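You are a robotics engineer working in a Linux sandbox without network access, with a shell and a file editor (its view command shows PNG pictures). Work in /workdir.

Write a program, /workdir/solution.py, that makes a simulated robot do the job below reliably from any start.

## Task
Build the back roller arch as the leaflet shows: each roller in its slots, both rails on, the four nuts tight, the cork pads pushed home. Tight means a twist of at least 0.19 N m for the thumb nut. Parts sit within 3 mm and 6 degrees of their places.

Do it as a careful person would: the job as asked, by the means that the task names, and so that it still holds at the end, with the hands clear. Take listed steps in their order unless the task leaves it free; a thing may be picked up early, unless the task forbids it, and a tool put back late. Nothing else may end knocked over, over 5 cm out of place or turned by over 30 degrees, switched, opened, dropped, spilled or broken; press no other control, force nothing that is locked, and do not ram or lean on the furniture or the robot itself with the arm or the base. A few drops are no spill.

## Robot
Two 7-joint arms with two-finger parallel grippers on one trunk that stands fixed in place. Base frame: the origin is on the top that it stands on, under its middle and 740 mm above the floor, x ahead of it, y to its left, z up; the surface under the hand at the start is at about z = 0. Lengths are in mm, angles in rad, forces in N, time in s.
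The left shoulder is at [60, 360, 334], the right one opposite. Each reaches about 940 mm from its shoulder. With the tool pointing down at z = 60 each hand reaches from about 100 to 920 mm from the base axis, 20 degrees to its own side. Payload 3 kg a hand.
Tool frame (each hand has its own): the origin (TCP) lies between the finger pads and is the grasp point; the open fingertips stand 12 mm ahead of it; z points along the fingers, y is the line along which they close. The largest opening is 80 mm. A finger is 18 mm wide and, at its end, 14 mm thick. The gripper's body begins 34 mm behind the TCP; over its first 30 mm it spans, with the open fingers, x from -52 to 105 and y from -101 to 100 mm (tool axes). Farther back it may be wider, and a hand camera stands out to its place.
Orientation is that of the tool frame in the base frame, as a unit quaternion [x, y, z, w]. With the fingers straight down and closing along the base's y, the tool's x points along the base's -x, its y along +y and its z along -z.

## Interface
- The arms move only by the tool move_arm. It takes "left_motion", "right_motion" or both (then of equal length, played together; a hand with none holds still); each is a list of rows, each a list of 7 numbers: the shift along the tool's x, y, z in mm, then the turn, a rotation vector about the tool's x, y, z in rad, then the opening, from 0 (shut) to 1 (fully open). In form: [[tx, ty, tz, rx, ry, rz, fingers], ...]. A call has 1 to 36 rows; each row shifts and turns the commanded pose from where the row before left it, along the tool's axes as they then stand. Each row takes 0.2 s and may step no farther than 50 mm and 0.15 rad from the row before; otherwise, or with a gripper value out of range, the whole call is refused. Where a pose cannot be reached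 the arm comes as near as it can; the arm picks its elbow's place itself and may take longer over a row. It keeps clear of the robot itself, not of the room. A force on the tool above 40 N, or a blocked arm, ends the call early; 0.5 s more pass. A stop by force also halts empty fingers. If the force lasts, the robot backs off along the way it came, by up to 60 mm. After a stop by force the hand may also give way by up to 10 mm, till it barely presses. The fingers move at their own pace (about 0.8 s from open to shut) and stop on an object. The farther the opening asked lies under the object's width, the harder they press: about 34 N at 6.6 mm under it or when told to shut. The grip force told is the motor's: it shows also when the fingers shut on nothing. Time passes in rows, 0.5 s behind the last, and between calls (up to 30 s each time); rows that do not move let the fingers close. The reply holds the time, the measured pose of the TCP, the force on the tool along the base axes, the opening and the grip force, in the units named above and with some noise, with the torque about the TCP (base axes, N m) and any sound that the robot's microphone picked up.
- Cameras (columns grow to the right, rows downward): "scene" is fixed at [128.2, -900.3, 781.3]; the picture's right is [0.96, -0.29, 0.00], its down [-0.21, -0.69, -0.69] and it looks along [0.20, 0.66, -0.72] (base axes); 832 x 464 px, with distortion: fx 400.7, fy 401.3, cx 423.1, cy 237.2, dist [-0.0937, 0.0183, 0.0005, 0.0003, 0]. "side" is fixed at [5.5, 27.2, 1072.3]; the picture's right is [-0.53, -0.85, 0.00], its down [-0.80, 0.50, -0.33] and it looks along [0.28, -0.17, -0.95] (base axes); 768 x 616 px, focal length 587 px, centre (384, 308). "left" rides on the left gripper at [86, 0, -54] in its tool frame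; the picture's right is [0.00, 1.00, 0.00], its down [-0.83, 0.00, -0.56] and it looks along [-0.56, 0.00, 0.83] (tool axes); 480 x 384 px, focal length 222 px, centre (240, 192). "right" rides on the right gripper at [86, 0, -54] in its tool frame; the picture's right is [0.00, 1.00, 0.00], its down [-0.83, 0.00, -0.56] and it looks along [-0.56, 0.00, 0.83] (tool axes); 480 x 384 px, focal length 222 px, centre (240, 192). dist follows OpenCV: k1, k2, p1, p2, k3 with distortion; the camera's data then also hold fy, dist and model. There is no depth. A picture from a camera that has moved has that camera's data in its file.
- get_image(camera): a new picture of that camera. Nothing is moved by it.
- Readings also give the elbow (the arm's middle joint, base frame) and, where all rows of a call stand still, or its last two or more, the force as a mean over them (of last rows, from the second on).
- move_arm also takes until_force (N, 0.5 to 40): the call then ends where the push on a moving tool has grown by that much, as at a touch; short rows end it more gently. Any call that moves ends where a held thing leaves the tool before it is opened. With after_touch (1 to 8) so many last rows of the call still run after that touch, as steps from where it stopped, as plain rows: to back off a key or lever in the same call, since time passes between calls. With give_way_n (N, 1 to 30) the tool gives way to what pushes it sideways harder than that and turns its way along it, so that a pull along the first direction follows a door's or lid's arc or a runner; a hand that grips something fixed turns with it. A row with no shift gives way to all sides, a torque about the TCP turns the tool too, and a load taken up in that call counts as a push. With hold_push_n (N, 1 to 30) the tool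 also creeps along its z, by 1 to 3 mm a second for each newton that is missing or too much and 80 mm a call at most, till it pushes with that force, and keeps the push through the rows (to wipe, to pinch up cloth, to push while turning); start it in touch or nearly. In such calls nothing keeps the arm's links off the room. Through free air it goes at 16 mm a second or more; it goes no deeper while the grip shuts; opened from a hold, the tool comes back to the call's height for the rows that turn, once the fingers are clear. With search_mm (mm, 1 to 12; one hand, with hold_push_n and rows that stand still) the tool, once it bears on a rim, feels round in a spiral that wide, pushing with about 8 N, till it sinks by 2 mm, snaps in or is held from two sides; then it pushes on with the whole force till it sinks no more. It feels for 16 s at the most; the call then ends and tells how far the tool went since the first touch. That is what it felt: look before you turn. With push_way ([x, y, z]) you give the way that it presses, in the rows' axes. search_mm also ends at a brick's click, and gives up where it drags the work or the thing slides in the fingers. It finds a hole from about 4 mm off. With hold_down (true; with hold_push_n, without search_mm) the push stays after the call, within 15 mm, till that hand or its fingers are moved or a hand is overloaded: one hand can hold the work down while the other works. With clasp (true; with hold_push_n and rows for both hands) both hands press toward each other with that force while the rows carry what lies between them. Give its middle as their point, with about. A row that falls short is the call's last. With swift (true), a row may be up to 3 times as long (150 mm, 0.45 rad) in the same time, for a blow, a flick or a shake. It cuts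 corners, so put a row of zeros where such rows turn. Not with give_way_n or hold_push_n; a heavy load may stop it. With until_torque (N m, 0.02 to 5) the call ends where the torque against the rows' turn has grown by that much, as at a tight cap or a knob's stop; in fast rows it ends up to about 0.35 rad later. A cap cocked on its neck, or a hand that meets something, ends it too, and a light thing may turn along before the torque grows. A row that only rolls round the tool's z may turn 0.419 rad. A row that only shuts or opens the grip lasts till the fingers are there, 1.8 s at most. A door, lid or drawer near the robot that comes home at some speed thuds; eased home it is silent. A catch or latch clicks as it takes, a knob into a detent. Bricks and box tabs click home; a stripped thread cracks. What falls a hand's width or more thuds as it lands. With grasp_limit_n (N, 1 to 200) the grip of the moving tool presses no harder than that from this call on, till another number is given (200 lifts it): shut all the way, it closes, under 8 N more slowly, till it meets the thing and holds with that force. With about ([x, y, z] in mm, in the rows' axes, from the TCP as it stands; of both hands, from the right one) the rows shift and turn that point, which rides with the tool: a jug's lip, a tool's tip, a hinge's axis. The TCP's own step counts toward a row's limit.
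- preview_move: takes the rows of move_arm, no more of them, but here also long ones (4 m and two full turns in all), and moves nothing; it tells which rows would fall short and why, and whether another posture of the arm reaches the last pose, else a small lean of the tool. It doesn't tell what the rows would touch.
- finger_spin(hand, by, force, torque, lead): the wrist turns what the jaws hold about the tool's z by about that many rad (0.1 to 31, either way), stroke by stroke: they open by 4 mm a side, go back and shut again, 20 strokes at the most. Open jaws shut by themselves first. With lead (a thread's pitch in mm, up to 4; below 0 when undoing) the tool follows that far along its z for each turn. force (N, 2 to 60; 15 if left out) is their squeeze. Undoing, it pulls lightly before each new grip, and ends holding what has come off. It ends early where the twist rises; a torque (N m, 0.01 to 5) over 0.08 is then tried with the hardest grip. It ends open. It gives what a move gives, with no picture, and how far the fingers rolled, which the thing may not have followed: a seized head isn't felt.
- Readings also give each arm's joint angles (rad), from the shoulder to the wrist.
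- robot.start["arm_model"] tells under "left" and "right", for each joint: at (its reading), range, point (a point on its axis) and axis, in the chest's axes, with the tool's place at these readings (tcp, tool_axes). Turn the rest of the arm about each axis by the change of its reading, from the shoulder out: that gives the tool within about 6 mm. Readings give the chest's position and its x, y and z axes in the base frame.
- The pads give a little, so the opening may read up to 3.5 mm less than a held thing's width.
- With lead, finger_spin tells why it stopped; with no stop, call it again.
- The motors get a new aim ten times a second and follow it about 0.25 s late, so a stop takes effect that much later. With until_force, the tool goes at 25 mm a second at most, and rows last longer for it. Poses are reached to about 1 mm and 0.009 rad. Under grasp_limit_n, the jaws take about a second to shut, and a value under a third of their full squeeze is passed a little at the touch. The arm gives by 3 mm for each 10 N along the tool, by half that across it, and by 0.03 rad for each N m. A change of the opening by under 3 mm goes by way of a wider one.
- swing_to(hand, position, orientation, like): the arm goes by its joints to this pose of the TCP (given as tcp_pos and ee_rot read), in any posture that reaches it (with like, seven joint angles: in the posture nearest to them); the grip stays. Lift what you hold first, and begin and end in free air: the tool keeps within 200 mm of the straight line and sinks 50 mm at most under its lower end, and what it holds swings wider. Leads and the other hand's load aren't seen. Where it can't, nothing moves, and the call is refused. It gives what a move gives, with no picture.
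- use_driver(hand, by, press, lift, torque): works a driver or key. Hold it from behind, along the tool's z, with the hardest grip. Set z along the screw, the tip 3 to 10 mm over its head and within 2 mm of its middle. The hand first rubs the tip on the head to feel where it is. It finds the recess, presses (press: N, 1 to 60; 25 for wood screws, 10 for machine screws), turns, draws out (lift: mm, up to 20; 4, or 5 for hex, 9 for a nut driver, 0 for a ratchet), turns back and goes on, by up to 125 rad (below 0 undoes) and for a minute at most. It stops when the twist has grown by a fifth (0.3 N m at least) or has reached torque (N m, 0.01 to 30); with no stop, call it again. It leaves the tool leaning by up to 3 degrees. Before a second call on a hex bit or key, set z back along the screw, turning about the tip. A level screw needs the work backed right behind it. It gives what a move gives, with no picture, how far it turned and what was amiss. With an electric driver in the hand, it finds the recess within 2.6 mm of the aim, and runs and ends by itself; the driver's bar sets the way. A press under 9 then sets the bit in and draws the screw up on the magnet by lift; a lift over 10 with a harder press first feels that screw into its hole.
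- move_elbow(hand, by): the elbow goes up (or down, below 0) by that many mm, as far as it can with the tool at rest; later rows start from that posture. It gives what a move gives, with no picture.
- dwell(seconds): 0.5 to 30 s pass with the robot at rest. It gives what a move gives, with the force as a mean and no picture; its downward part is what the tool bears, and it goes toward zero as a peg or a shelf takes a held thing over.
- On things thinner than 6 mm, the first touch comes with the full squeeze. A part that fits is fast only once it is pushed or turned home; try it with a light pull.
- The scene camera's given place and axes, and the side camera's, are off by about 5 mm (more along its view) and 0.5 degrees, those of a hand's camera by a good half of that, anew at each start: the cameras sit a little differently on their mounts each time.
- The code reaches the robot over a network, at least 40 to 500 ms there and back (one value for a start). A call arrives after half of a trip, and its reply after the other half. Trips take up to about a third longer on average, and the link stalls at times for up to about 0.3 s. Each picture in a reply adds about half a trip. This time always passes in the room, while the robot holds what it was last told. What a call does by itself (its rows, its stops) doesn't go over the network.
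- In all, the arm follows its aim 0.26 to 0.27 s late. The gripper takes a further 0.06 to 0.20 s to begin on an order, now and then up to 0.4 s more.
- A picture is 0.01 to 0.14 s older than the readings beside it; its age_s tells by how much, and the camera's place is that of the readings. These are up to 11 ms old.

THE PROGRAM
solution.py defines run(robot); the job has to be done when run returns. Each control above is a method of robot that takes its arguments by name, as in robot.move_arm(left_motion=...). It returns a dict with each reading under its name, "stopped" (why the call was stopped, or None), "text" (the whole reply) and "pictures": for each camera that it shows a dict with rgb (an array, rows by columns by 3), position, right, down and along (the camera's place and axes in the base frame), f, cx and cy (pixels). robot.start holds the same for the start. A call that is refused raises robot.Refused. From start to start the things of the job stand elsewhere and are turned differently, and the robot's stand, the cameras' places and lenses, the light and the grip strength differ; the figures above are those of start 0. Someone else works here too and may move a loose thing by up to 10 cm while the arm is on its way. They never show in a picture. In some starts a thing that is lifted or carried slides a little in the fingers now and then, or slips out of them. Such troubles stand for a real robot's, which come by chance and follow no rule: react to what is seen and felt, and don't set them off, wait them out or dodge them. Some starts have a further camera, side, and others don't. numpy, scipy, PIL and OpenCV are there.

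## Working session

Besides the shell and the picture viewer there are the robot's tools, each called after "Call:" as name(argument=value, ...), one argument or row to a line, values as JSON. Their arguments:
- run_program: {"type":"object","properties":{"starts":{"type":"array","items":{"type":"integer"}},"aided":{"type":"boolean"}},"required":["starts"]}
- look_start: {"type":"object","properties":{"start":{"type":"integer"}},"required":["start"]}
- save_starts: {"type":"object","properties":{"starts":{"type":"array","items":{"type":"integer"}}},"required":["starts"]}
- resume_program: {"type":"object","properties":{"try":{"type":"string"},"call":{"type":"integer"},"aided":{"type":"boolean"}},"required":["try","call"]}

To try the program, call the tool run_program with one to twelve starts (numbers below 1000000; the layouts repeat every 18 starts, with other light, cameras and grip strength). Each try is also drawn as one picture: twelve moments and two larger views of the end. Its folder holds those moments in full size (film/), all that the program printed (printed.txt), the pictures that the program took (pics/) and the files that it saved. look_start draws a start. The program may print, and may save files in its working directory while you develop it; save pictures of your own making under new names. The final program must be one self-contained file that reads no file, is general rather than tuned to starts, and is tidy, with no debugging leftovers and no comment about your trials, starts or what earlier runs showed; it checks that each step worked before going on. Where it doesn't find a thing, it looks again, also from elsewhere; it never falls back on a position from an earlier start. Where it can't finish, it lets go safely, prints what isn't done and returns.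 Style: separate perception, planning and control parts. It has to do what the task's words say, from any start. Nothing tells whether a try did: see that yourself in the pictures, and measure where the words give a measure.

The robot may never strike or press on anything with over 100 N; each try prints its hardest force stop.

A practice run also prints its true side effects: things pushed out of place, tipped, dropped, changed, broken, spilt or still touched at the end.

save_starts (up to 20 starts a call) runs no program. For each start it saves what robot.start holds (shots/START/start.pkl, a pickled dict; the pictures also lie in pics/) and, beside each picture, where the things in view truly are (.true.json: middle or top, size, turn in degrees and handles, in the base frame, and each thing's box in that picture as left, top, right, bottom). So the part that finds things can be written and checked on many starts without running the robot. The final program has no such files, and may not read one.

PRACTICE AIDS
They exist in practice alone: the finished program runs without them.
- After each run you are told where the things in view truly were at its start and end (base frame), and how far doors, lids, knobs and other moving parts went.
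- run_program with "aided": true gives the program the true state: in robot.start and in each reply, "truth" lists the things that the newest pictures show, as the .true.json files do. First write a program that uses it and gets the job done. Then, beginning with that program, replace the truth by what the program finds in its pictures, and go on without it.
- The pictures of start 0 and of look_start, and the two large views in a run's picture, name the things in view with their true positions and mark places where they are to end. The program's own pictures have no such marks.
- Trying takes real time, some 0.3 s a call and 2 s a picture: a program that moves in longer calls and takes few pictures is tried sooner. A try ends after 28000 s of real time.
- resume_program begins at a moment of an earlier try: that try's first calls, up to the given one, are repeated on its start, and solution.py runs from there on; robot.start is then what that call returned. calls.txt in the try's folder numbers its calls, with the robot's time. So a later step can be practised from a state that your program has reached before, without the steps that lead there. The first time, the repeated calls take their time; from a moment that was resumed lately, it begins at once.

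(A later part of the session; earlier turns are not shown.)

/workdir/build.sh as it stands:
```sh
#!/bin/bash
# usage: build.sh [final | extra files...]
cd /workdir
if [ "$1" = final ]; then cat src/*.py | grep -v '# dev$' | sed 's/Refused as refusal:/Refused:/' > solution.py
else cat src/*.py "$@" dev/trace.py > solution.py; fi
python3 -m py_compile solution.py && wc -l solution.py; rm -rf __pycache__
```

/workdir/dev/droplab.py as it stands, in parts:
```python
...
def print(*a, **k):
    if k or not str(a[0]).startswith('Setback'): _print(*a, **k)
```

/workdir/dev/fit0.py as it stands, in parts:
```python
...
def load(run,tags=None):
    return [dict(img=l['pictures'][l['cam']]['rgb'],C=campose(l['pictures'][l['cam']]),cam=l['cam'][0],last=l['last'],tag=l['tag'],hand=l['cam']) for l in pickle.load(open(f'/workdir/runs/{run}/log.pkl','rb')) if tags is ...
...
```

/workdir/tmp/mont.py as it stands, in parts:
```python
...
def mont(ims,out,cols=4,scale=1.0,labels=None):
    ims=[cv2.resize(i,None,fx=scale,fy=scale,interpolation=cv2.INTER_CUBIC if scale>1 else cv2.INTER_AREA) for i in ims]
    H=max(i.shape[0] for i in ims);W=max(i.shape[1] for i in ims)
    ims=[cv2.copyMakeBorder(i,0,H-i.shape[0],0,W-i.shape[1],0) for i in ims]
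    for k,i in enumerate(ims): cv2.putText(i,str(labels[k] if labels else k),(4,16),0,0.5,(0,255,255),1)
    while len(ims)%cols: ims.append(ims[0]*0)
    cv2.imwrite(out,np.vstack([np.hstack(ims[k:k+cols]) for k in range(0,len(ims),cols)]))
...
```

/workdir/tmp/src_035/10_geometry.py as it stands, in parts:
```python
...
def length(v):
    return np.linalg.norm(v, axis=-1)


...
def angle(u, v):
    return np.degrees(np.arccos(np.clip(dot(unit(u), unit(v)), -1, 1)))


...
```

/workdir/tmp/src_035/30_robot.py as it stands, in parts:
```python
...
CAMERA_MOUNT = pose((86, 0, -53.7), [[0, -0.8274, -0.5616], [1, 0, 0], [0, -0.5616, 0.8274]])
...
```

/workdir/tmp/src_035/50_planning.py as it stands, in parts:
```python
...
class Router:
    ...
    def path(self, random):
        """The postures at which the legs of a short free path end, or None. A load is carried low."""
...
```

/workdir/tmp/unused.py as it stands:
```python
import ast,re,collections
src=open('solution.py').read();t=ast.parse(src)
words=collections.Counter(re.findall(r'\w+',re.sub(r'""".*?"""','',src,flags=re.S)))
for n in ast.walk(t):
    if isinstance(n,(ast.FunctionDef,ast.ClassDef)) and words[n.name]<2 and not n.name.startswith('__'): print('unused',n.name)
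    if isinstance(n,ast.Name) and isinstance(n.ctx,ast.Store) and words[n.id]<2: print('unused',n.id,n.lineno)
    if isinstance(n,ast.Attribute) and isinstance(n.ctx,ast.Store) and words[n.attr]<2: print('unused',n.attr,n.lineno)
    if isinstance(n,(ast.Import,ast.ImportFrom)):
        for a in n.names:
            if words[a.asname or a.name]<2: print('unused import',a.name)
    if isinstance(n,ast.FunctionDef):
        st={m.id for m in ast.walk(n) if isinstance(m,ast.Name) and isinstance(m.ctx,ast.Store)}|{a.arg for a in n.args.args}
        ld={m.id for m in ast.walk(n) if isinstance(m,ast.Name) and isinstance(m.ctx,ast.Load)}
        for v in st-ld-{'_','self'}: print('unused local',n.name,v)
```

```bash
cd /workdir; ./build.sh final; awk 'length>120{print FILENAME": "FNR}' solution.py; python3 tmp/unused.py; grep -n "note\b\|# dev\|truth\|merit\b" solution.py | head; python3 -m pyflakes solution.py 2>&1 | head; python3 -c "import solution"; cp solution.py tmp/final_v2.py; diff tmp/final_v1.py tmp/final_v2.py | head -150
```

```text
2758 solution.py
unused run
885:    for merit, found in sorted(fits, key=lambda pair: -pair[0]):
886:        if (merit > 1.1 and found.colour and quality(found) > SURE and found.spread < 2
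920:    def merit(found):
927:        return sorted(filter(merit, fits), key=merit, reverse=True)
946:    return on_table if apart < 3 or merit(on_table) > 0.85 * merit(fits[0]) else fits[0]
python3.13: No module named pyflakes
223,224c223,225
<     Its span is the range of headings that need to be told apart. After a fall it is turned about x:
<     by one of its rolls on the bare table, or by about one of its leans against something.
---
>     Its span is the range of headings that need to be told apart. Shifted along x by one of its repeats, it looks much
>     the same. After a fall it is turned about x: by one of its rolls on the bare table, or by about one of its leans
>     against something.
227,228c228,229
<     def __init__(self, name, colour, pieces, rest=np.eye(4), span=180, rolls=(0,), leans=(), spin_axis=None,
<                  spacing=3.0):
---
>     def __init__(self, name, colour, pieces, rest=np.eye(4), span=180, repeats=(), rolls=(0,), leans=(),
>                  spin_axis=None, spacing=3.0):
231c232
<         self.rolls, self.leans, self.spin_axis = rolls, leans, spin_axis
---
>         self.repeats, self.rolls, self.leans, self.spin_axis = repeats, rolls, leans, spin_axis
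283c284
< RIDGE_PITCH, RACK_RISE = 8.42, 6
---
> RIDGE_PITCH, RACK_PITCH, RACK_RISE = 8.42, 56, 6
340c341
<     middles = (np.arange(slots) - (slots - 1) / 2) * 56
---
>     middles = (np.arange(slots) - (slots - 1) / 2) * RACK_PITCH
346,347c347,352
< def roller_kind(name, colour, drum_profiles):
<     return Kind(name, colour, roller_pieces(drum_profiles), rest=shift(z=18), spin_axis=0)
---
> def roller_kind(name, colour, drum_profiles, repeats=()):
>     return Kind(name, colour, roller_pieces(drum_profiles), rest=shift(z=18), repeats=repeats, spin_axis=0)
> 
> 
> def rack_kind(name, slots):
>     return Kind(name, 'wood', rack_pieces(slots), repeats=(24, RACK_PITCH))
352c357
<                                                for x in 35 + RIDGE_PITCH * np.arange(-2, 3)])
---
>                                                for x in 35 + RIDGE_PITCH * np.arange(-2, 3)], repeats=(RIDGE_PITCH,))
362c367
< RACKS = (Kind('long rack', 'wood', rack_pieces(4)), Kind('short rack', 'wood', rack_pieces(3)))
---
> RACKS = (rack_kind('long rack', 4), rack_kind('short rack', 3))
865,872c870,875
<     """Fits a thing that lies on the table. A roller may lie in a rack, and its ridges can be taken for each other."""
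<     if kind not in ROLLERS:
<         return fit(kind, guess, views, others)
<     found = max((fit(kind, shift(z=z) @ guess, views, others, LEVEL) for z in (0, RACK_RISE)), key=quality)
<     rise = found.body.pose[2, 3] - guess[2, 3]
<     settled = shift(z=min((-rise, RACK_RISE - rise), key=abs) if rise < RACK_RISE + 4 else 0) @ found.body.pose
<     slips = (0, -RIDGE_PITCH, RIDGE_PITCH) if kind is RIDGED else (0,)
<     return max((fit(kind, settled @ shift(x), views, others) for x in slips), key=quality)
---
>     """Fits a thing that lies on the table. A roller may lie in a rack instead."""
>     if kind in ROLLERS:
>         found = max((fit(kind, shift(z=z) @ guess, views, others, LEVEL) for z in (0, RACK_RISE)), key=quality)
>         rise = found.body.pose[2, 3] - guess[2, 3]
>         guess = shift(z=min((-rise, RACK_RISE - rise), key=abs) if rise < RACK_RISE + 4 else 0) @ found.body.pose
>     return max((fit(kind, guess @ shift(x), views, others) for x in both_ways(0, *kind.repeats)), key=quality)
876c879
<     """The upright things of a kind that the views show in an area, apart from those known, the surest first."""
---
>     """Fits of the upright things of a kind that the views show in an area, apart from the others, the surest first."""
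884,885c887,889
<                 and not any(overlap(found.body, other) for other in [*others, *accepted])):
<             accepted.append(found.body)
---
>                 and not any(overlap(found.body, other) for other in others)):
>             accepted.append(found)
>             others = [*others, found.body]
1087,1091c1091,1118
<     def add_upright(self, kind, views, area=WHOLE_TABLE):
<         """Adds the missing things of a kind that stand on the table the right way up."""
<         for body in search(kind, views, self.bodies, self.missing(kind), area):
<             if self.missing(kind) and self.room.is_on_table(body.middle):
<                 self.add(body)
---
>     def rating(self, body, views):
>         """How sure the views make it that a body is what it is taken for."""
>         return quality(fit(body.kind, body.pose, nearest_views(views, body.middle), self.others(body)))
> 
>     def add_upright(self, kind, views, area=WHOLE_TABLE, rivals=()):
>         """Adds the missing things of a kind that stand on the table the right way up.
> 
>         Such a thing takes the place of any rivals that fit clearly worse there.
>         """
>         for found in search(kind, views, self.others(*rivals), self.missing(kind), area):
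>             ousted = [rival for rival in rivals if overlap(found.body, rival) or overlap(rival, found.body)]
>             if (self.missing(kind) and self.room.is_on_table(found.body.middle)
>                     and all(self.rating(rival, views) < 0.85 * quality(found) for rival in ousted)):
>                 self.bodies = self.others(*ousted)
>                 self.add(found.body)
> 
>     def sort_out(self, views):
>         """Searches for what is missing among the things of its colour, for one of which it may have been taken."""
>         for _ in range(3):
>             before = list(self.bodies)
>             for kind in filter(self.missing, self.COUNTS):
>                 rivals = [body for body in self.others(self.frame, *self.loose(kind))
>                           if body.seat is None and body.kind.colour == kind.colour]
>                 self.add_upright(kind, views)
>                 if rivals and self.missing(kind):
>                     self.add_upright(kind, views, rivals=rivals)
>             if self.bodies == before:
>                 break
1115,1118c1142
<         """Finds the table, the things on it, and what is left over then.
< 
<         It searches twice, since the things found first explain what hides the others.
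<         """
---
>         """Finds the table, the things on it, and what is left over then."""
1120c1144
<         for kind in filter(self.missing, 2 * list(self.COUNTS)):
---
>         for kind in self.COUNTS:
1121a1146
>         self.sort_out(views)
2662a2688
>         scene.sort_out(views)
```

Call:
run_program(
  starts=[213,214,215,216,217,218,219,220,221,222,223,224],
)

```text
start 213: the program ran to its end; ended at 1765 s after 930 calls; force stops 1, the hardest at 40 N; side effects: none; picture: runs/041_start213/film.png
truly, at the start (base frame, mm): arch frame middle [348.0, -285.0, 37.0], turned -89.0 degrees; smooth roller middle [243.0, 19.0, 24.0], turned -95.0 degrees; ridged roller middle [259.0, 133.0, 18.0], turned -179.0 degrees; ball roller middle [295.0, -521.0, 24.0], turned -90.0 degrees; ridged roller middle [295.0, -577.0, 24.0], turned -90.0 degrees; ball roller middle [238.0, -37.0, 24.0], turned -95.0 degrees; ridged roller middle [212.0, -790.0, 18.0], turned 133.0 degrees; smooth roller middle [295.0, -633.0, 24.0], turned -90.0 degrees; curved rail middle [191.0, -301.0, 26.0], turned -98.0 degrees; cork pad middle [392.0, -37.0, 14.0], turned -98.0 degrees; curved rail middle [462.0, -294.0, 26.0], turned -88.0 degrees; cork pad middle [514.0, 53.0, 14.0], turned 61.0 degrees; thumb nut middle [482.0, -567.0, 8.0], turned -10.0 degrees; thumb nut middle [413.0, -594.0, 8.0], turned 123.0 degrees; thumb nut middle [424.0, -519.0, 8.0], turned 110.0 degrees; thumb nut middle [541.0, -573.0, 8.0], turned -18.0 degrees
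truly, at the end (base frame, mm): arch frame middle [348.0, -285.0, 37.0], turned -88.0 degrees; smooth roller middle [345.0, -165.0, 37.0], turned -88.0 degrees; ridged roller middle [348.0, -285.0, 68.0], turned -88.0 degrees; ball roller middle [349.0, -325.0, 64.0], turned -88.0 degrees; ridged roller middle [350.0, -364.0, 54.0], turned 92.0 degrees; ball roller middle [347.0, -245.0, 64.0], turned 92.0 degrees; ridged roller middle [346.0, -205.0, 54.0], turned 92.0 degrees; smooth roller middle [351.0, -404.0, 37.0], turned -88.0 degrees; curved rail middle [414.0, -284.0, 56.0], turned 92.0 degrees; cork pad middle [352.0, -452.0, 40.0], turned 92.0 degrees; curved rail middle [282.0, -287.0, 56.0], turned -88.0 degrees; cork pad middle [343.0, -118.0, 40.0], turned -89.0 degrees; thumb nut middle [409.0, -117.0, 44.0], turned 41.0 degrees; thumb nut middle [418.0, -449.0, 44.0], turned 12.0 degrees; thumb nut middle [277.0, -121.0, 44.0], turned -100.0 degrees; thumb nut middle [286.0, -452.0, 44.0], turned 130.0 degrees
Setback: a rail could not be slid along.
Setback: a rail could not be slid along.
Setback: a cork pad slipped out of the fingers.
Setback: a cork pad slipped out of the fingers.
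The arch is built.

start 214: the program ran to its end; ended at 1404 s after 690 calls; force stops 0; side effects: none; picture: runs/041_start214/film.png
truly, at the start (base frame, mm): arch frame middle [331.0, -184.0, 37.0], turned -88.0 degrees; smooth roller middle [231.0, 106.0, 24.0], turned -98.0 degrees; ridged roller middle [77.0, -188.0, 18.0], turned 141.0 degrees; ball roller middle [301.0, -410.0, 24.0], turned -89.0 degrees; ridged roller middle [303.0, -466.0, 24.0], turned -89.0 degrees; ball roller middle [224.0, 50.0, 24.0], turned -98.0 degrees; ridged roller middle [212.0, -642.0, 18.0], turned -97.0 degrees; smooth roller middle [304.0, -522.0, 24.0], turned -89.0 degrees; curved rail middle [214.0, -181.0, 26.0], turned -92.0 degrees; cork pad middle [422.0, 86.0, 14.0], turned -110.0 degrees; curved rail middle [454.0, -200.0, 26.0], turned -88.0 degrees; cork pad middle [534.0, 186.0, 14.0], turned 162.0 degrees; thumb nut middle [443.0, -468.0, 8.0], turned -68.0 degrees; thumb nut middle [635.0, -422.0, 8.0], turned 95.0 degrees; thumb nut middle [418.0, -536.0, 8.0], turned 50.0 degrees; thumb nut middle [533.0, -484.0, 8.0], turned -165.0 degrees
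truly, at the end (base frame, mm): arch frame middle [331.0, -185.0, 37.0], turned -88.0 degrees; smooth roller middle [325.0, -65.0, 37.0], turned -88.0 degrees; ridged roller middle [327.0, -105.0, 54.0], turned -88.0 degrees; ball roller middle [333.0, -225.0, 64.0], turned -88.0 degrees; ridged roller middle [334.0, -265.0, 54.0], turned -88.0 degrees; ball roller middle [330.0, -146.0, 64.0], turned -88.0 degrees; ridged roller middle [331.0, -185.0, 68.0], turned -88.0 degrees; smooth roller middle [336.0, -304.0, 37.0], turned -88.0 degrees; curved rail middle [265.0, -188.0, 56.0], turned -88.0 degrees; cork pad middle [337.0, -352.0, 40.0], turned 92.0 degrees; curved rail middle [397.0, -183.0, 56.0], turned -88.0 degrees; cork pad middle [324.0, -18.0, 40.0], turned -88.0 degrees; thumb nut middle [403.0, -348.0, 44.0], turned -177.0 degrees; thumb nut middle [272.0, -353.0, 44.0], turned 1.0 degrees; thumb nut middle [259.0, -22.0, 44.0], turned 91.0 degrees; thumb nut middle [390.0, -16.0, 44.0], turned -108.0 degrees
The arch is built.

start 215: the program ran to its end; ended at 1283 s after 729 calls; force stops 0; side effects: none; picture: runs/041_start215/film.png
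truly, at the start (base frame, mm): arch frame middle [337.0, -180.0, 37.0], turned -85.0 degrees; smooth roller middle [268.0, 126.0, 24.0], turned -83.0 degrees; ridged roller middle [298.0, 243.0, 18.0], turned -56.0 degrees; ball roller middle [276.0, -433.0, 24.0], turned -91.0 degrees; ridged roller middle [275.0, -488.0, 24.0], turned -91.0 degrees; ball roller middle [114.0, -116.0, 17.0], turned 171.0 degrees; ridged roller middle [274.0, -665.0, 18.0], turned 138.0 degrees; smooth roller middle [273.0, -544.0, 24.0], turned -91.0 degrees; curved rail middle [203.0, -210.0, 26.0], turned -90.0 degrees; cork pad middle [424.0, 77.0, 14.0], turned 133.0 degrees; curved rail middle [477.0, -180.0, 26.0], turned -90.0 degrees; cork pad middle [466.0, 179.0, 14.0], turned 66.0 degrees; thumb nut middle [528.0, -463.0, 8.0], turned -158.0 degrees; thumb nut middle [479.0, -462.0, 8.0], turned 165.0 degrees; thumb nut middle [535.0, -524.0, 8.0], turned -22.0 degrees; thumb nut middle [401.0, -474.0, 8.0], turned -122.0 degrees
truly, at the end (base frame, mm): arch frame middle [337.0, -181.0, 37.0], turned -85.0 degrees; smooth roller middle [326.0, -61.0, 37.0], turned -85.0 degrees; ridged roller middle [331.0, -101.0, 54.0], turned 95.0 degrees; ball roller middle [340.0, -221.0, 64.0], turned -85.0 degrees; ridged roller middle [343.0, -260.0, 54.0], turned -85.0 degrees; ball roller middle [334.0, -140.0, 64.0], turned 95.0 degrees; ridged roller middle [337.0, -180.0, 68.0], turned 95.0 degrees; smooth roller middle [346.0, -300.0, 37.0], turned -85.0 degrees; curved rail middle [403.0, -176.0, 56.0], turned 95.0 degrees; cork pad middle [323.0, -15.0, 40.0], turned -86.0 degrees; curved rail middle [271.0, -187.0, 56.0], turned -85.0 degrees; cork pad middle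 [350.0, -348.0, 40.0], turned -85.0 degrees; thumb nut middle [258.0, -21.0, 44.0], turned 159.0 degrees; thumb nut middle [389.0, -10.0, 44.0], turned -133.0 degrees; thumb nut middle [284.0, -352.0, 44.0], turned -115.0 degrees; thumb nut middle [416.0, -341.0, 44.0], turned 130.0 degrees
The arch is built.

start 216: the program ran to its end; ended at 1461 s after 812 calls; force stops 0; side effects: none; picture: runs/041_start216/film.png
truly, at the start (base frame, mm): arch frame middle [348.0, -170.0, 37.0], turned -88.0 degrees; smooth roller middle [275.0, 159.0, 24.0], turned -90.0 degrees; ridged roller middle [275.0, 215.0, 24.0], turned -90.0 degrees; ball roller middle [275.0, -463.0, 24.0], turned -94.0 degrees; ridged roller middle [272.0, -518.0, 24.0], turned -94.0 degrees; ball roller middle [275.0, 103.0, 24.0], turned -90.0 degrees; ridged roller middle [265.0, -630.0, 24.0], turned -94.0 degrees; smooth roller middle [228.0, -224.0, 18.0], turned 175.0 degrees; curved rail middle [134.0, -98.0, 26.0], turned -91.0 degrees; cork pad middle [347.0, 288.0, 14.0], turned 86.0 degrees; curved rail middle [465.0, -180.0, 26.0], turned -90.0 degrees; cork pad middle [449.0, 217.0, 14.0], turned 26.0 degrees; thumb nut middle [421.0, -448.0, 8.0], turned 95.0 degrees; thumb nut middle [433.0, -521.0, 8.0], turned 73.0 degrees; thumb nut middle [598.0, -417.0, 8.0], turned -152.0 degrees; thumb nut middle [487.0, -432.0, 8.0], turned -139.0 degrees
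truly, at the end (base frame, mm): arch frame middle [347.0, -169.0, 37.0], turned -89.0 degrees; smooth roller middle [344.0, -49.0, 37.0], turned -89.0 degrees; ridged roller middle [345.0, -89.0, 54.0], turned 92.0 degrees; ball roller middle [348.0, -208.0, 65.0], turned 91.0 degrees; ridged roller middle [349.0, -249.0, 54.0], turned -89.0 degrees; ball roller middle [346.0, -130.0, 64.0], turned -88.0 degrees; ridged roller middle [347.0, -169.0, 68.0], turned -89.0 degrees; smooth roller middle [351.0, -288.0, 37.0], turned 91.0 degrees; curved rail middle [413.0, -167.0, 56.0], turned 91.0 degrees; cork pad middle [343.0, -2.0, 40.0], turned -89.0 degrees; curved rail middle [281.0, -171.0, 56.0], turned -89.0 degrees; cork pad middle [351.0, -336.0, 40.0], turned 91.0 degrees; thumb nut middle [417.0, -333.0, 44.0], turned -38.0 degrees; thumb nut middle [277.0, -5.0, 44.0], turned 179.0 degrees; thumb nut middle [285.0, -336.0, 44.0], turned -2.0 degrees; thumb nut middle [409.0, -1.0, 44.0], turned -77.0 degrees
Setback: something has been moved.
The arch is built.

start 217: the program ran to its end; ended at 1394 s after 772 calls; force stops 2, the hardest at 40 N; side effects: none; picture: runs/041_start217/film.png
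truly, at the start (base frame, mm): arch frame middle [350.0, -178.0, 37.0], turned -93.0 degrees; smooth roller middle [279.0, 110.0, 24.0], turned -83.0 degrees; ridged roller middle [273.0, 166.0, 24.0], turned -83.0 degrees; ball roller middle [295.0, -421.0, 24.0], turned -90.0 degrees; ridged roller middle [295.0, -477.0, 24.0], turned -90.0 degrees; ball roller middle [590.0, 174.0, 17.0], turned -16.0 degrees; ridged roller middle [295.0, -589.0, 24.0], turned -90.0 degrees; smooth roller middle [290.0, -681.0, 18.0], turned 116.0 degrees; curved rail middle [119.0, -40.0, 26.0], turned 76.0 degrees; cork pad middle [472.0, 126.0, 14.0], turned -116.0 degrees; curved rail middle [478.0, -166.0, 26.0], turned -93.0 degrees; cork pad middle [466.0, 242.0, 14.0], turned -87.0 degrees; thumb nut middle [439.0, -544.0, 8.0], turned -71.0 degrees; thumb nut middle [158.0, -288.0, 8.0], turned -61.0 degrees; thumb nut middle [411.0, -437.0, 8.0], turned -47.0 degrees; thumb nut middle [592.0, -462.0, 8.0], turned 164.0 degrees
truly, at the end (base frame, mm): arch frame middle [350.0, -178.0, 37.0], turned -93.0 degrees; smooth roller middle [343.0, -297.0, 37.0], turned 87.0 degrees; ridged roller middle [354.0, -99.0, 54.0], turned -93.0 degrees; ball roller middle [348.0, -219.0, 65.0], turned -93.0 degrees; ridged roller middle [345.0, -258.0, 54.0], turned -93.0 degrees; ball roller middle [351.0, -138.0, 64.0], turned 87.0 degrees; ridged roller middle [349.0, -179.0, 68.0], turned 87.0 degrees; smooth roller middle [357.0, -59.0, 37.0], turned -93.0 degrees; curved rail middle [415.0, -183.0, 56.0], turned 87.0 degrees; cork pad middle [359.0, -12.0, 40.0], turned 87.0 degrees; curved rail middle [283.0, -175.0, 56.0], turned -93.0 degrees; cork pad middle [340.0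, -344.0, 40.0], turned -93.0 degrees; thumb nut middle [425.0, -16.0, 44.0], turned 4.0 degrees; thumb nut middle [274.0, -340.0, 44.0], turned -49.0 degrees; thumb nut middle [406.0, -348.0, 44.0], turned -136.0 degrees; thumb nut middle [293.0, -9.0, 44.0], turned 131.0 degrees
The arch is built.

start 218: the program ran to its end; ended at 1844 s after 953 calls; force stops 0; side effects: none; picture: runs/041_start218/film.png
truly, at the start (base frame, mm): arch frame middle [326.0, 21.0, 37.0], turned -92.0 degrees; smooth roller middle [319.0, 313.0, 24.0], turned -91.0 degrees; ridged roller middle [339.0, 454.0, 18.0], turned 125.0 degrees; ball roller middle [273.0, -205.0, 24.0], turned -88.0 degrees; ridged roller middle [276.0, -261.0, 24.0], turned -88.0 degrees; ball roller middle [319.0, 256.0, 24.0], turned -91.0 degrees; ridged roller middle [408.0, -419.0, 18.0], turned 38.0 degrees; smooth roller middle [132.0, 80.0, 18.0], turned -161.0 degrees; curved rail middle [218.0, 20.0, 26.0], turned -90.0 degrees; cork pad middle [512.0, 323.0, 14.0], turned -67.0 degrees; curved rail middle [462.0, 30.0, 26.0], turned -96.0 degrees; cork pad middle [483.0, 420.0, 14.0], turned -64.0 degrees; thumb nut middle [394.0, -269.0, 8.0], turned 128.0 degrees; thumb nut middle [531.0, -332.0, 8.0], turned 150.0 degrees; thumb nut middle [463.0, -209.0, 8.0], turned 51.0 degrees; thumb nut middle [551.0, -252.0, 8.0], turned -22.0 degrees
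truly, at the end (base frame, mm): arch frame middle [325.0, 23.0, 37.0], turned -92.0 degrees; smooth roller middle [329.0, 142.0, 37.0], turned -92.0 degrees; ridged roller middle [327.0, 102.0, 54.0], turned -92.0 degrees; ball roller middle [324.0, -17.0, 64.0], turned -92.0 degrees; ridged roller middle [326.0, 23.0, 68.0], turned 89.0 degrees; ball roller middle [327.0, 63.0, 65.0], turned -92.0 degrees; ridged roller middle [323.0, -57.0, 54.0], turned 88.0 degrees; smooth roller middle [323.0, -97.0, 37.0], turned -92.0 degrees; curved rail middle [259.0, 25.0, 56.0], turned -92.0 degrees; cork pad middle [330.0, 190.0, 40.0], turned -92.0 degrees; curved rail middle [391.0, 22.0, 56.0], turned -92.0 degrees; cork pad middle [320.0, -144.0, 40.0], turned 88.0 degrees; thumb nut middle [254.0, -141.0, 44.0], turned 14.0 degrees; thumb nut middle [386.0, -145.0, 44.0], turned -113.0 degrees; thumb nut middle [396.0, 187.0, 44.0], turned 158.0 degrees; thumb nut middle [264.0, 191.0, 44.0], turned 115.0 degrees
Setback: the frame or the part in the fingers has shifted.
The arch is built.

start 219: the program ran to its end; ended at 1765 s after 932 calls; force stops 0; side effects: st blue lead b was pushed out of place; picture: runs/041_start219/film.png
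truly, at the start (base frame, mm): arch frame middle [326.0, -182.0, 37.0], turned -89.0 degrees; smooth roller middle [356.0, 134.0, 18.0], turned -169.0 degrees; ridged roller middle [286.0, 237.0, 18.0], turned -4.0 degrees; ball roller middle [270.0, -404.0, 24.0], turned -90.0 degrees; ridged roller middle [270.0, -460.0, 24.0], turned -90.0 degrees; ball roller middle [182.0, 59.0, 24.0], turned -90.0 degrees; ridged roller middle [270.0, -572.0, 24.0], turned -90.0 degrees; smooth roller middle [334.0, -634.0, 18.0], turned -89.0 degrees; curved rail middle [198.0, -176.0, 26.0], turned -86.0 degrees; cork pad middle [452.0, 49.0, 14.0], turned -86.0 degrees; curved rail middle [471.0, -205.0, 26.0], turned -93.0 degrees; cork pad middle [465.0, 167.0, 14.0], turned -167.0 degrees; thumb nut middle [423.0, -452.0, 8.0], turned 81.0 degrees; thumb nut middle [589.0, -459.0, 8.0], turned 3.0 degrees; thumb nut middle [416.0, -506.0, 8.0], turned 86.0 degrees; thumb nut middle [598.0, -406.0, 8.0], turned 29.0 degrees
truly, at the end (base frame, mm): arch frame middle [326.0, -183.0, 37.0], turned -89.0 degrees; smooth roller middle [323.0, -64.0, 37.0], turned 91.0 degrees; ridged roller middle [326.0, -183.0, 68.0], turned 90.0 degrees; ball roller middle [326.0, -222.0, 64.0], turned 91.0 degrees; ridged roller middle [326.0, -263.0, 54.0], turned -89.0 degrees; ball roller middle [326.0, -143.0, 64.0], turned 91.0 degrees; ridged roller middle [324.0, -103.0, 54.0], turned -89.0 degrees; smooth roller middle [326.0, -303.0, 37.0], turned -89.0 degrees; curved rail middle [260.0, -185.0, 56.0], turned -89.0 degrees; cork pad middle [323.0, -17.0, 40.0], turned 91.0 degrees; curved rail middle [392.0, -182.0, 56.0], turned -89.0 degrees; cork pad middle [327.0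, -350.0, 40.0], turned 91.0 degrees; thumb nut middle [258.0, -18.0, 44.0], turned 40.0 degrees; thumb nut middle [390.0, -17.0, 44.0], turned -51.0 degrees; thumb nut middle [393.0, -349.0, 44.0], turned -14.0 degrees; thumb nut middle [261.0, -350.0, 44.0], turned -65.0 degrees
Setback: the frame or the part in the fingers has shifted.
Setback: a rail would not go onto its seat.
Setback: a cork pad slipped out of the fingers.
Setback: a cork pad slipped out of the fingers.
Setback: a cork pad slipped out of the fingers.
The arch is built.

start 220: the program ran to its end; ended at 1498 s after 794 calls; force stops 0; side effects: none; picture: runs/041_start220/film.png
truly, at the start (base frame, mm): arch frame middle [351.0, -95.0, 37.0], turned -94.0 degrees; smooth roller middle [328.0, 261.0, 24.0], turned -85.0 degrees; ridged roller middle [323.0, 316.0, 24.0], turned -85.0 degrees; ball roller middle [295.0, -321.0, 24.0], turned -90.0 degrees; ridged roller middle [295.0, -377.0, 24.0], turned -90.0 degrees; ball roller middle [332.0, 204.0, 24.0], turned -85.0 degrees; ridged roller middle [225.0, -579.0, 18.0], turned 148.0 degrees; smooth roller middle [565.0, -486.0, 18.0], turned -2.0 degrees; curved rail middle [214.0, -67.0, 26.0], turned -86.0 degrees; cork pad middle [455.0, 329.0, 14.0], turned 174.0 degrees; curved rail middle [480.0, -66.0, 26.0], turned -91.0 degrees; cork pad middle [545.0, 297.0, 14.0], turned -36.0 degrees; thumb nut middle [444.0, -406.0, 8.0], turned -94.0 degrees; thumb nut middle [615.0, -352.0, 8.0], turned -27.0 degrees; thumb nut middle [147.0, -267.0, 8.0], turned 87.0 degrees; thumb nut middle [421.0, -343.0, 8.0], turned 108.0 degrees
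truly, at the end (base frame, mm): arch frame middle [352.0, -96.0, 37.0], turned -94.0 degrees; smooth roller middle [343.0, -215.0, 37.0], turned 86.0 degrees; ridged roller middle [352.0, -96.0, 68.0], turned -94.0 degrees; ball roller middle [355.0, -57.0, 64.0], turned -94.0 degrees; ridged roller middle [358.0, -16.0, 54.0], turned -94.0 degrees; ball roller middle [348.0, -135.0, 64.0], turned 86.0 degrees; ridged roller middle [345.0, -175.0, 54.0], turned -94.0 degrees; smooth roller middle [361.0, 23.0, 37.0], turned -94.0 degrees; curved rail middle [286.0, -91.0, 56.0], turned -94.0 degrees; cork pad middle [340.0, -262.0, 40.0], turned -94.0 degrees; curved rail middle [418.0, -101.0, 56.0], turned 86.0 degrees; cork pad middle [364.0, 71.0, 40.0], turned 86.0 degrees; thumb nut middle [405.0, -266.0, 44.0], turned -31.0 degrees; thumb nut middle [298.0, 74.0, 44.0], turned -98.0 degrees; thumb nut middle [274.0, -257.0, 44.0], turned 1.0 degrees; thumb nut middle [430.0, 65.0, 44.0], turned -149.0 degrees
The arch is built.

start 221: the program ran to its end; ended at 1644 s after 837 calls; force stops 0; side effects: none; picture: runs/041_start221/film.png
truly, at the start (base frame, mm): arch frame middle [355.0, -179.0, 37.0], turned -91.0 degrees; smooth roller middle [315.0, 262.0, 18.0], turned 74.0 degrees; ridged roller middle [140.0, 43.0, 18.0], turned -11.0 degrees; ball roller middle [306.0, -413.0, 24.0], turned -95.0 degrees; ridged roller middle [301.0, -469.0, 24.0], turned -95.0 degrees; ball roller middle [547.0, 251.0, 17.0], turned -90.0 degrees; ridged roller middle [396.0, -684.0, 18.0], turned 53.0 degrees; smooth roller middle [296.0, -524.0, 24.0], turned -95.0 degrees; curved rail middle [221.0, -158.0, 26.0], turned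 -90.0 degrees; cork pad middle [451.0, 81.0, 14.0], turned -106.0 degrees; curved rail middle [489.0, -176.0, 26.0], turned -91.0 degrees; cork pad middle [477.0, 175.0, 14.0], turned -97.0 degrees; thumb nut middle [474.0, -566.0, 8.0], turned -17.0 degrees; thumb nut middle [508.0, -436.0, 8.0], turned 90.0 degrees; thumb nut middle [424.0, -426.0, 8.0], turned 60.0 degrees; thumb nut middle [442.0, -510.0, 8.0], turned -64.0 degrees
truly, at the end (base frame, mm): arch frame middle [355.0, -180.0, 37.0], turned -91.0 degrees; smooth roller middle [357.0, -60.0, 37.0], turned -91.0 degrees; ridged roller middle [356.0, -100.0, 54.0], turned -91.0 degrees; ball roller middle [356.0, -140.0, 64.0], turned -91.0 degrees; ridged roller middle [353.0, -260.0, 54.0], turned -91.0 degrees; ball roller middle [354.0, -220.0, 65.0], turned 89.0 degrees; ridged roller middle [354.0, -180.0, 68.0], turned -91.0 degrees; smooth roller middle [353.0, -300.0, 37.0], turned -91.0 degrees; curved rail middle [289.0, -180.0, 56.0], turned -91.0 degrees; cork pad middle [357.0, -13.0, 40.0], turned 89.0 degrees; curved rail middle [420.0, -181.0, 56.0], turned -91.0 degrees; cork pad middle [352.0, -347.0, 40.0], turned 89.0 degrees; thumb nut middle [291.0, -13.0, 44.0], turned 57.0 degrees; thumb nut middle [286.0, -345.0, 44.0], turned 160.0 degrees; thumb nut middle [423.0, -15.0, 44.0], turned 163.0 degrees; thumb nut middle [418.0, -347.0, 44.0], turned 9.0 degrees
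The arch is built.

start 222: the program ran to its end; ended at 2039 s after 1102 calls; force stops 0; side effects: none; picture: runs/041_start222/film.png
truly, at the start (base frame, mm): arch frame middle [326.0, -287.0, 37.0], turned -89.0 degrees; smooth roller middle [290.0, 40.0, 24.0], turned -90.0 degrees; ridged roller middle [305.0, 130.0, 18.0], turned 138.0 degrees; ball roller middle [289.0, -517.0, 24.0], turned -91.0 degrees; ridged roller middle [288.0, -572.0, 24.0], turned -91.0 degrees; ball roller middle [56.0, -129.0, 17.0], turned 2.0 degrees; ridged roller middle [386.0, -782.0, 18.0], turned -29.0 degrees; smooth roller middle [287.0, -628.0, 24.0], turned -91.0 degrees; curved rail middle [195.0, -276.0, 26.0], turned -82.0 degrees; cork pad middle [435.0, -36.0, 14.0], turned 119.0 degrees; curved rail middle [432.0, -315.0, 26.0], turned -91.0 degrees; cork pad middle [589.0, 91.0, 14.0], turned -87.0 degrees; thumb nut middle [492.0, -613.0, 8.0], turned -161.0 degrees; thumb nut middle [111.0, -488.0, 8.0], turned 74.0 degrees; thumb nut middle [491.0, -550.0, 8.0], turned 40.0 degrees; thumb nut middle [438.0, -633.0, 8.0], turned -13.0 degrees
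truly, at the end (base frame, mm): arch frame middle [325.0, -287.0, 37.0], turned -90.0 degrees; smooth roller middle [324.0, -168.0, 37.0], turned -90.0 degrees; ridged roller middle [325.0, -287.0, 68.0], turned 90.0 degrees; ball roller middle [326.0, -328.0, 64.0], turned -90.0 degrees; ridged roller middle [327.0, -367.0, 54.0], turned -90.0 degrees; ball roller middle [326.0, -247.0, 64.0], turned 90.0 degrees; ridged roller middle [325.0, -207.0, 54.0], turned -90.0 degrees; smooth roller middle [327.0, -407.0, 37.0], turned -90.0 degrees; curved rail middle [392.0, -287.0, 56.0], turned -90.0 degrees; cork pad middle [324.0, -121.0, 40.0], turned 90.0 degrees; curved rail middle [260.0, -287.0, 56.0], turned -90.0 degrees; cork pad middle [326.0, -455.0, 40.0], turned -90.0 degrees; thumb nut middle [392.0, -453.0, 44.0], turned 105.0 degrees; thumb nut middle [258.0, -122.0, 44.0], turned -169.0 degrees; thumb nut middle [390.0, -121.0, 44.0], turned 93.0 degrees; thumb nut middle [260.0, -454.0, 44.0], turned -140.0 degrees
Setback: something has been moved.
Setback: a ridged roller slipped out of the fingers.
Setback: a smooth roller slipped out of the fingers.
Setback: a thumb nut slipped out of the fingers.
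Setback: a thumb nut slipped out of the fingers.
Setback: a thumb nut slipped out of the fingers.
Setback: a thumb nut slipped out of the fingers.
The arch is built.

start 223: the program ran to its end; ended at 1761 s after 1017 calls; force stops 1, the hardest at 40 N; side effects: none; picture: runs/041_start223/film.png
truly, at the start (base frame, mm): arch frame middle [350.0, -174.0, 37.0], turned -89.0 degrees; smooth roller middle [290.0, 108.0, 24.0], turned -87.0 degrees; ridged roller middle [287.0, 164.0, 24.0], turned -87.0 degrees; ball roller middle [260.0, -411.0, 24.0], turned -83.0 degrees; ridged roller middle [267.0, -466.0, 24.0], turned -83.0 degrees; ball roller middle [294.0, 52.0, 24.0], turned -87.0 degrees; ridged roller middle [305.0, -688.0, 18.0], turned -180.0 degrees; smooth roller middle [501.0, -637.0, 18.0], turned 121.0 degrees; curved rail middle [213.0, -173.0, 26.0], turned -90.0 degrees; cork pad middle [329.0, 249.0, 14.0], turned -133.0 degrees; curved rail middle [465.0, -180.0, 26.0], turned -90.0 degrees; cork pad middle [574.0, 196.0, 14.0], turned -178.0 degrees; thumb nut middle [163.0, -239.0, 8.0], turned 150.0 degrees; thumb nut middle [617.0, -443.0, 8.0], turned -113.0 degrees; thumb nut middle [405.0, -409.0, 8.0], turned -39.0 degrees; thumb nut middle [563.0, -502.0, 8.0], turned -48.0 degrees
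truly, at the end (base frame, mm): arch frame middle [349.0, -173.0, 37.0], turned -89.0 degrees; smooth roller middle [352.0, -293.0, 37.0], turned -89.0 degrees; ridged roller middle [348.0, -93.0, 54.0], turned -89.0 degrees; ball roller middle [350.0, -214.0, 64.0], turned -89.0 degrees; ridged roller middle [352.0, -253.0, 54.0], turned -89.0 degrees; ball roller middle [349.0, -134.0, 64.0], turned -89.0 degrees; ridged roller middle [349.0, -173.0, 68.0], turned 91.0 degrees; smooth roller middle [347.0, -53.0, 37.0], turned -89.0 degrees; curved rail middle [283.0, -175.0, 56.0], turned -89.0 degrees; cork pad middle [352.0, -340.0, 40.0], turned 91.0 degrees; curved rail middle [416.0, -172.0, 56.0], turned -89.0 degrees; cork pad middle [346.0, -6.0, 40.0], turned -89.0 degrees; thumb nut middle [286.0, -340.0, 44.0], turned -44.0 degrees; thumb nut middle [280.0, -8.0, 44.0], turned -175.0 degrees; thumb nut middle [418.0, -338.0, 44.0], turned -84.0 degrees; thumb nut middle [412.0, -6.0, 44.0], turned 17.0 degrees
Setback: a thumb nut could not be gripped.
Setback: a thumb nut slipped out of the fingers.
Setback: a thumb nut slipped out of the fingers.
The arch is built.

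start 224: the program ran to its end; ended at 1537 s after 783 calls; force stops 0; side effects: none; picture: runs/041_start224/film.png
truly, at the start (base frame, mm): arch frame middle [350.0, -179.0, 37.0], turned -88.0 degrees; smooth roller middle [285.0, 107.0, 24.0], turned -91.0 degrees; ridged roller middle [286.0, 163.0, 24.0], turned -91.0 degrees; ball roller middle [300.0, -416.0, 24.0], turned -93.0 degrees; ridged roller middle [297.0, -471.0, 24.0], turned -93.0 degrees; ball roller middle [119.0, -154.0, 17.0], turned 9.0 degrees; ridged roller middle [344.0, -673.0, 18.0], turned 120.0 degrees; smooth roller middle [294.0, -527.0, 24.0], turned -93.0 degrees; curved rail middle [231.0, -191.0, 26.0], turned -88.0 degrees; cork pad middle [295.0, 270.0, 14.0], turned 66.0 degrees; curved rail middle [465.0, -180.0, 26.0], turned -90.0 degrees; cork pad middle [474.0, 120.0, 14.0], turned 162.0 degrees; thumb nut middle [638.0, -460.0, 8.0], turned -154.0 degrees; thumb nut middle [559.0, -479.0, 8.0], turned 31.0 degrees; thumb nut middle [495.0, -478.0, 8.0], turned 8.0 degrees; thumb nut middle [430.0, -411.0, 8.0], turned -88.0 degrees
truly, at the end (base frame, mm): arch frame middle [349.0, -180.0, 37.0], turned -89.0 degrees; smooth roller middle [346.0, -60.0, 37.0], turned 91.0 degrees; ridged roller middle [347.0, -99.0, 54.0], turned 91.0 degrees; ball roller middle [350.0, -220.0, 64.0], turned -89.0 degrees; ridged roller middle [350.0, -259.0, 54.0], turned -89.0 degrees; ball roller middle [348.0, -140.0, 65.0], turned -89.0 degrees; ridged roller middle [349.0, -179.0, 68.0], turned 91.0 degrees; smooth roller middle [353.0, -299.0, 37.0], turned -89.0 degrees; curved rail middle [415.0, -179.0, 56.0], turned 91.0 degrees;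 cork pad middle [353.0, -347.0, 40.0], turned 91.0 degrees; curved rail middle [283.0, -182.0, 56.0], turned -89.0 degrees; cork pad middle [345.0, -13.0, 40.0], turned -89.0 degrees; thumb nut middle [287.0, -347.0, 44.0], turned 64.0 degrees; thumb nut middle [279.0, -15.0, 44.0], turned 40.0 degrees; thumb nut middle [411.0, -12.0, 44.0], turned 73.0 degrees; thumb nut middle [419.0, -344.0, 44.0], turned -136.0 degrees
Setback: a ridged roller slipped out of the fingers.
Setback: something has been moved.
The arch is built.
```

View /workdir/runs/041_start219/film.png

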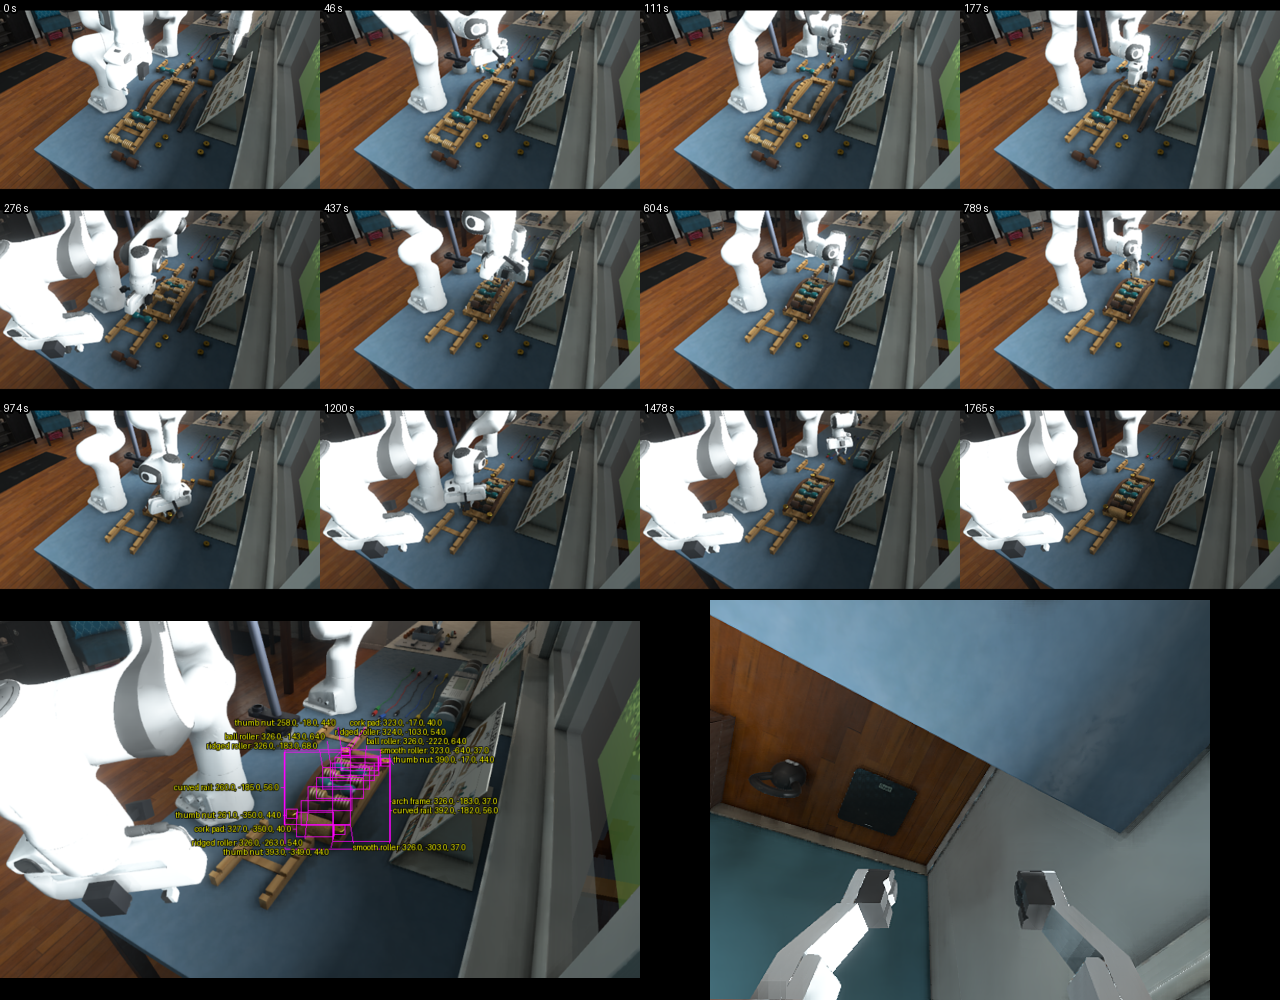

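```bash
cd /workdir; ls runs/041_start219/film; ls runs/041_start219/pics/*.png | wc -l; cat dev/pics.py dev/last.py tmp/mont.py; cat runs/041_start219/pics/000_side.json | head -c 600
```

```text
00_0s.png
01_46s.png
02_111s.png
03_177s.png
04_276s.png
05_437s.png
06_604s.png
07_789s.png
08_974s.png
09_1200s.png
10_1478s.png
11_1765s.png
131
from lib import *
T=trace(sys.argv[1]);cs=[int(a) for a in sys.argv[2:]];sh=shots(T);ims=[];lab=[]
for c in cs:
    s,p,l,i=min(sh,key=lambda x:abs(x[3]-c));ims.append(p['rgb'][...,::-1].copy());lab.append(s[0]+str(i))
mont(ims,'/workdir/tmp/m.png',min(3,len(ims)) if len(ims)!=4 else 2,1.0 if len(ims)>2 else 1.4,lab)
import sys,glob,cv2,numpy as np,os
ims=[]
for d in sorted(glob.glob('/workdir/runs/'+sys.argv[1])):
    fs=sorted(glob.glob(d+'/pics/*_left.png')+glob.glob(d+'/pics/*_right.png'),key=lambda f:int(os.path.basename(f).split('_')[0]))
    for f in fs[-int(sys.argv[2]):]:
        im=cv2.resize(cv2.imread(f),(400,320),interpolation=cv2.INTER_AREA);cv2.putText(im,d[-3:]+' '+os.path.basename(f)[:-4],(4,16),0,0.55,(0,255,255),2);ims.append(im)
while len(ims)%4: ims.append(ims[0]*0)
cv2.imwrite('/workdir/tmp/m.png',np.vstack([np.hstack(ims[i:i+4]) for i in range(0,len(ims),4)]))
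import sys,cv2,numpy as np
def mont(ims,out,cols=4,scale=1.0,labels=None):
    ims=[cv2.resize(i,None,fx=scale,fy=scale,interpolation=cv2.INTER_CUBIC if scale>1 else cv2.INTER_AREA) for i in ims]
    H=max(i.shape[0] for i in ims);W=max(i.shape[1] for i in ims)
    ims=[cv2.copyMakeBorder(i,0,H-i.shape[0],0,W-i.shape[1],0) for i in ims]
    for k,i in enumerate(ims): cv2.putText(i,str(labels[k] if labels else k),(4,16),0,0.5,(0,255,255),1)
    while len(ims)%cols: ims.append(ims[0]*0)
    cv2.imwrite(out,np.vstack([np.hstack(ims[k:k+cols]) for k in range(0,len(ims),cols)]))
if __name__=='__main__':
    fs=sys.argv[4:]
    mont([cv2.imread(f) for f in fs],sys.argv[1],int(sys.argv[2]),float(sys.argv[3]),[f.split('/')[-1] for f in fs])
{"position": [-181.2, 310.6, 858.5], "right": [-0.6372, -0.7707, 0.0], "down": [-0.5702, 0.4715, -0.6727], "along": [0.5184, -0.4287, -0.7399], "f": 770.4, "cx": 384.0, "cy": 308.0, "age_s": 0.038}
```

```bash
cd /workdir/dev; cat > near.py <<'E'
from lib import *
run=sys.argv[1];P=np.array([float(a) for a in sys.argv[2:4]]+[0]);lo=int(sys.argv[4]);hi=int(sys.argv[5])
d=glob.glob(f'/workdir/runs/{run}')[0]+'/pics/'
fs=sorted(glob.glob(d+'*_left.json')+glob.glob(d+'*_right.json'),key=lambda f:int(os.path.basename(f).split('_')[0]))
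ims=[];lab=[]
for f in fs:
    j=json.load(open(f));n=int(os.path.basename(f).split('_')[0])
    R=np.column_stack([j['right'],j['down'],j['along']])@CAMERA_MOUNT[:3,:3].T;p=np.array(j['position'])-R@CAMERA_MOUNT[:3,3]
    if lo<=n<=hi and angle(np.array(j['along']),P-j['position'])<50 and length(P-j['position'])<480:
        print(os.path.basename(f),p.round(),R[:,2].round(2));ims.append(cv2.imread(f[:-4]+'png'));lab.append(os.path.basename(f)[:-5])
mont(ims[:16],'/workdir/tmp/m.png',4,0.85,lab[:16])
E
python3 near.py 041_start219 450 330 0 9999
```

```text
007_left.json [340. 480. 321.] [-0.21 -0.12 -0.97]
011_left.json [380. 240. 321.] [-0.24  0.   -0.97]
160_left.json [182.  59.  84.] [ 0. -0. -1.]
384_right.json [389. -16.  80.] [ 0. -0. -1.]
441_right.json [390. -17. 118.] [-0.  0. -1.]
608_right.json [362. 204.  69.] [-0.09  0.33 -0.94]
621_left.json [360. 210.  74.] [-0.  0. -1.]
750_right.json [317.  47. 176.] [ 0.2  -0.35 -0.91]
756_left.json [401. 135. 146.] [ 0.02 -0.   -1.  ]
762_left.json [420.  99. 139.] [-0.18  0.31 -0.93]
833_left.json [498.  99. 176.] [-0.41  0.   -0.91]
839_left.json [360. 249. 155.] [-0.    0.36 -0.93]
844_left.json [324. 312. 155.] [ 0.31 -0.18 -0.93]
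848_left.json [339. 255. 155.] [ 0.18  0.31 -0.93]
852_left.json [325. 347.  81.] [ 0.38 -0.39 -0.84]
869_left.json [304.  85. 184.] [ 0.02 -0.03 -1.  ]
872_left.json [410.  43. 146.] [-0.01  0.01 -1.  ]
901_left.json [435. 120. 184.] [ 0.04 -0.   -1.  ]
910_left.json [419. 120. 145.] [-0.02 -0.   -1.  ]
913_left.json [422. 122. 145.] [ 0.01  0.02 -1.  ]
946_left.json [407.  97.  69.] [ 0.32  0.55 -0.77]
954_left.json [421.  64. 176.] [-0.    0.41 -0.91]
957_left.json [469. 148. 176.] [-0.35 -0.2  -0.91]
960_left.json [422. 117. 145.] [ 0.02  0.01 -1.  ]
966_left.json [419. 117. 145.] [-0.02  0.01 -1.  ]
969_left.json [422. 119.  79.] [-0.  0. -1.]
```

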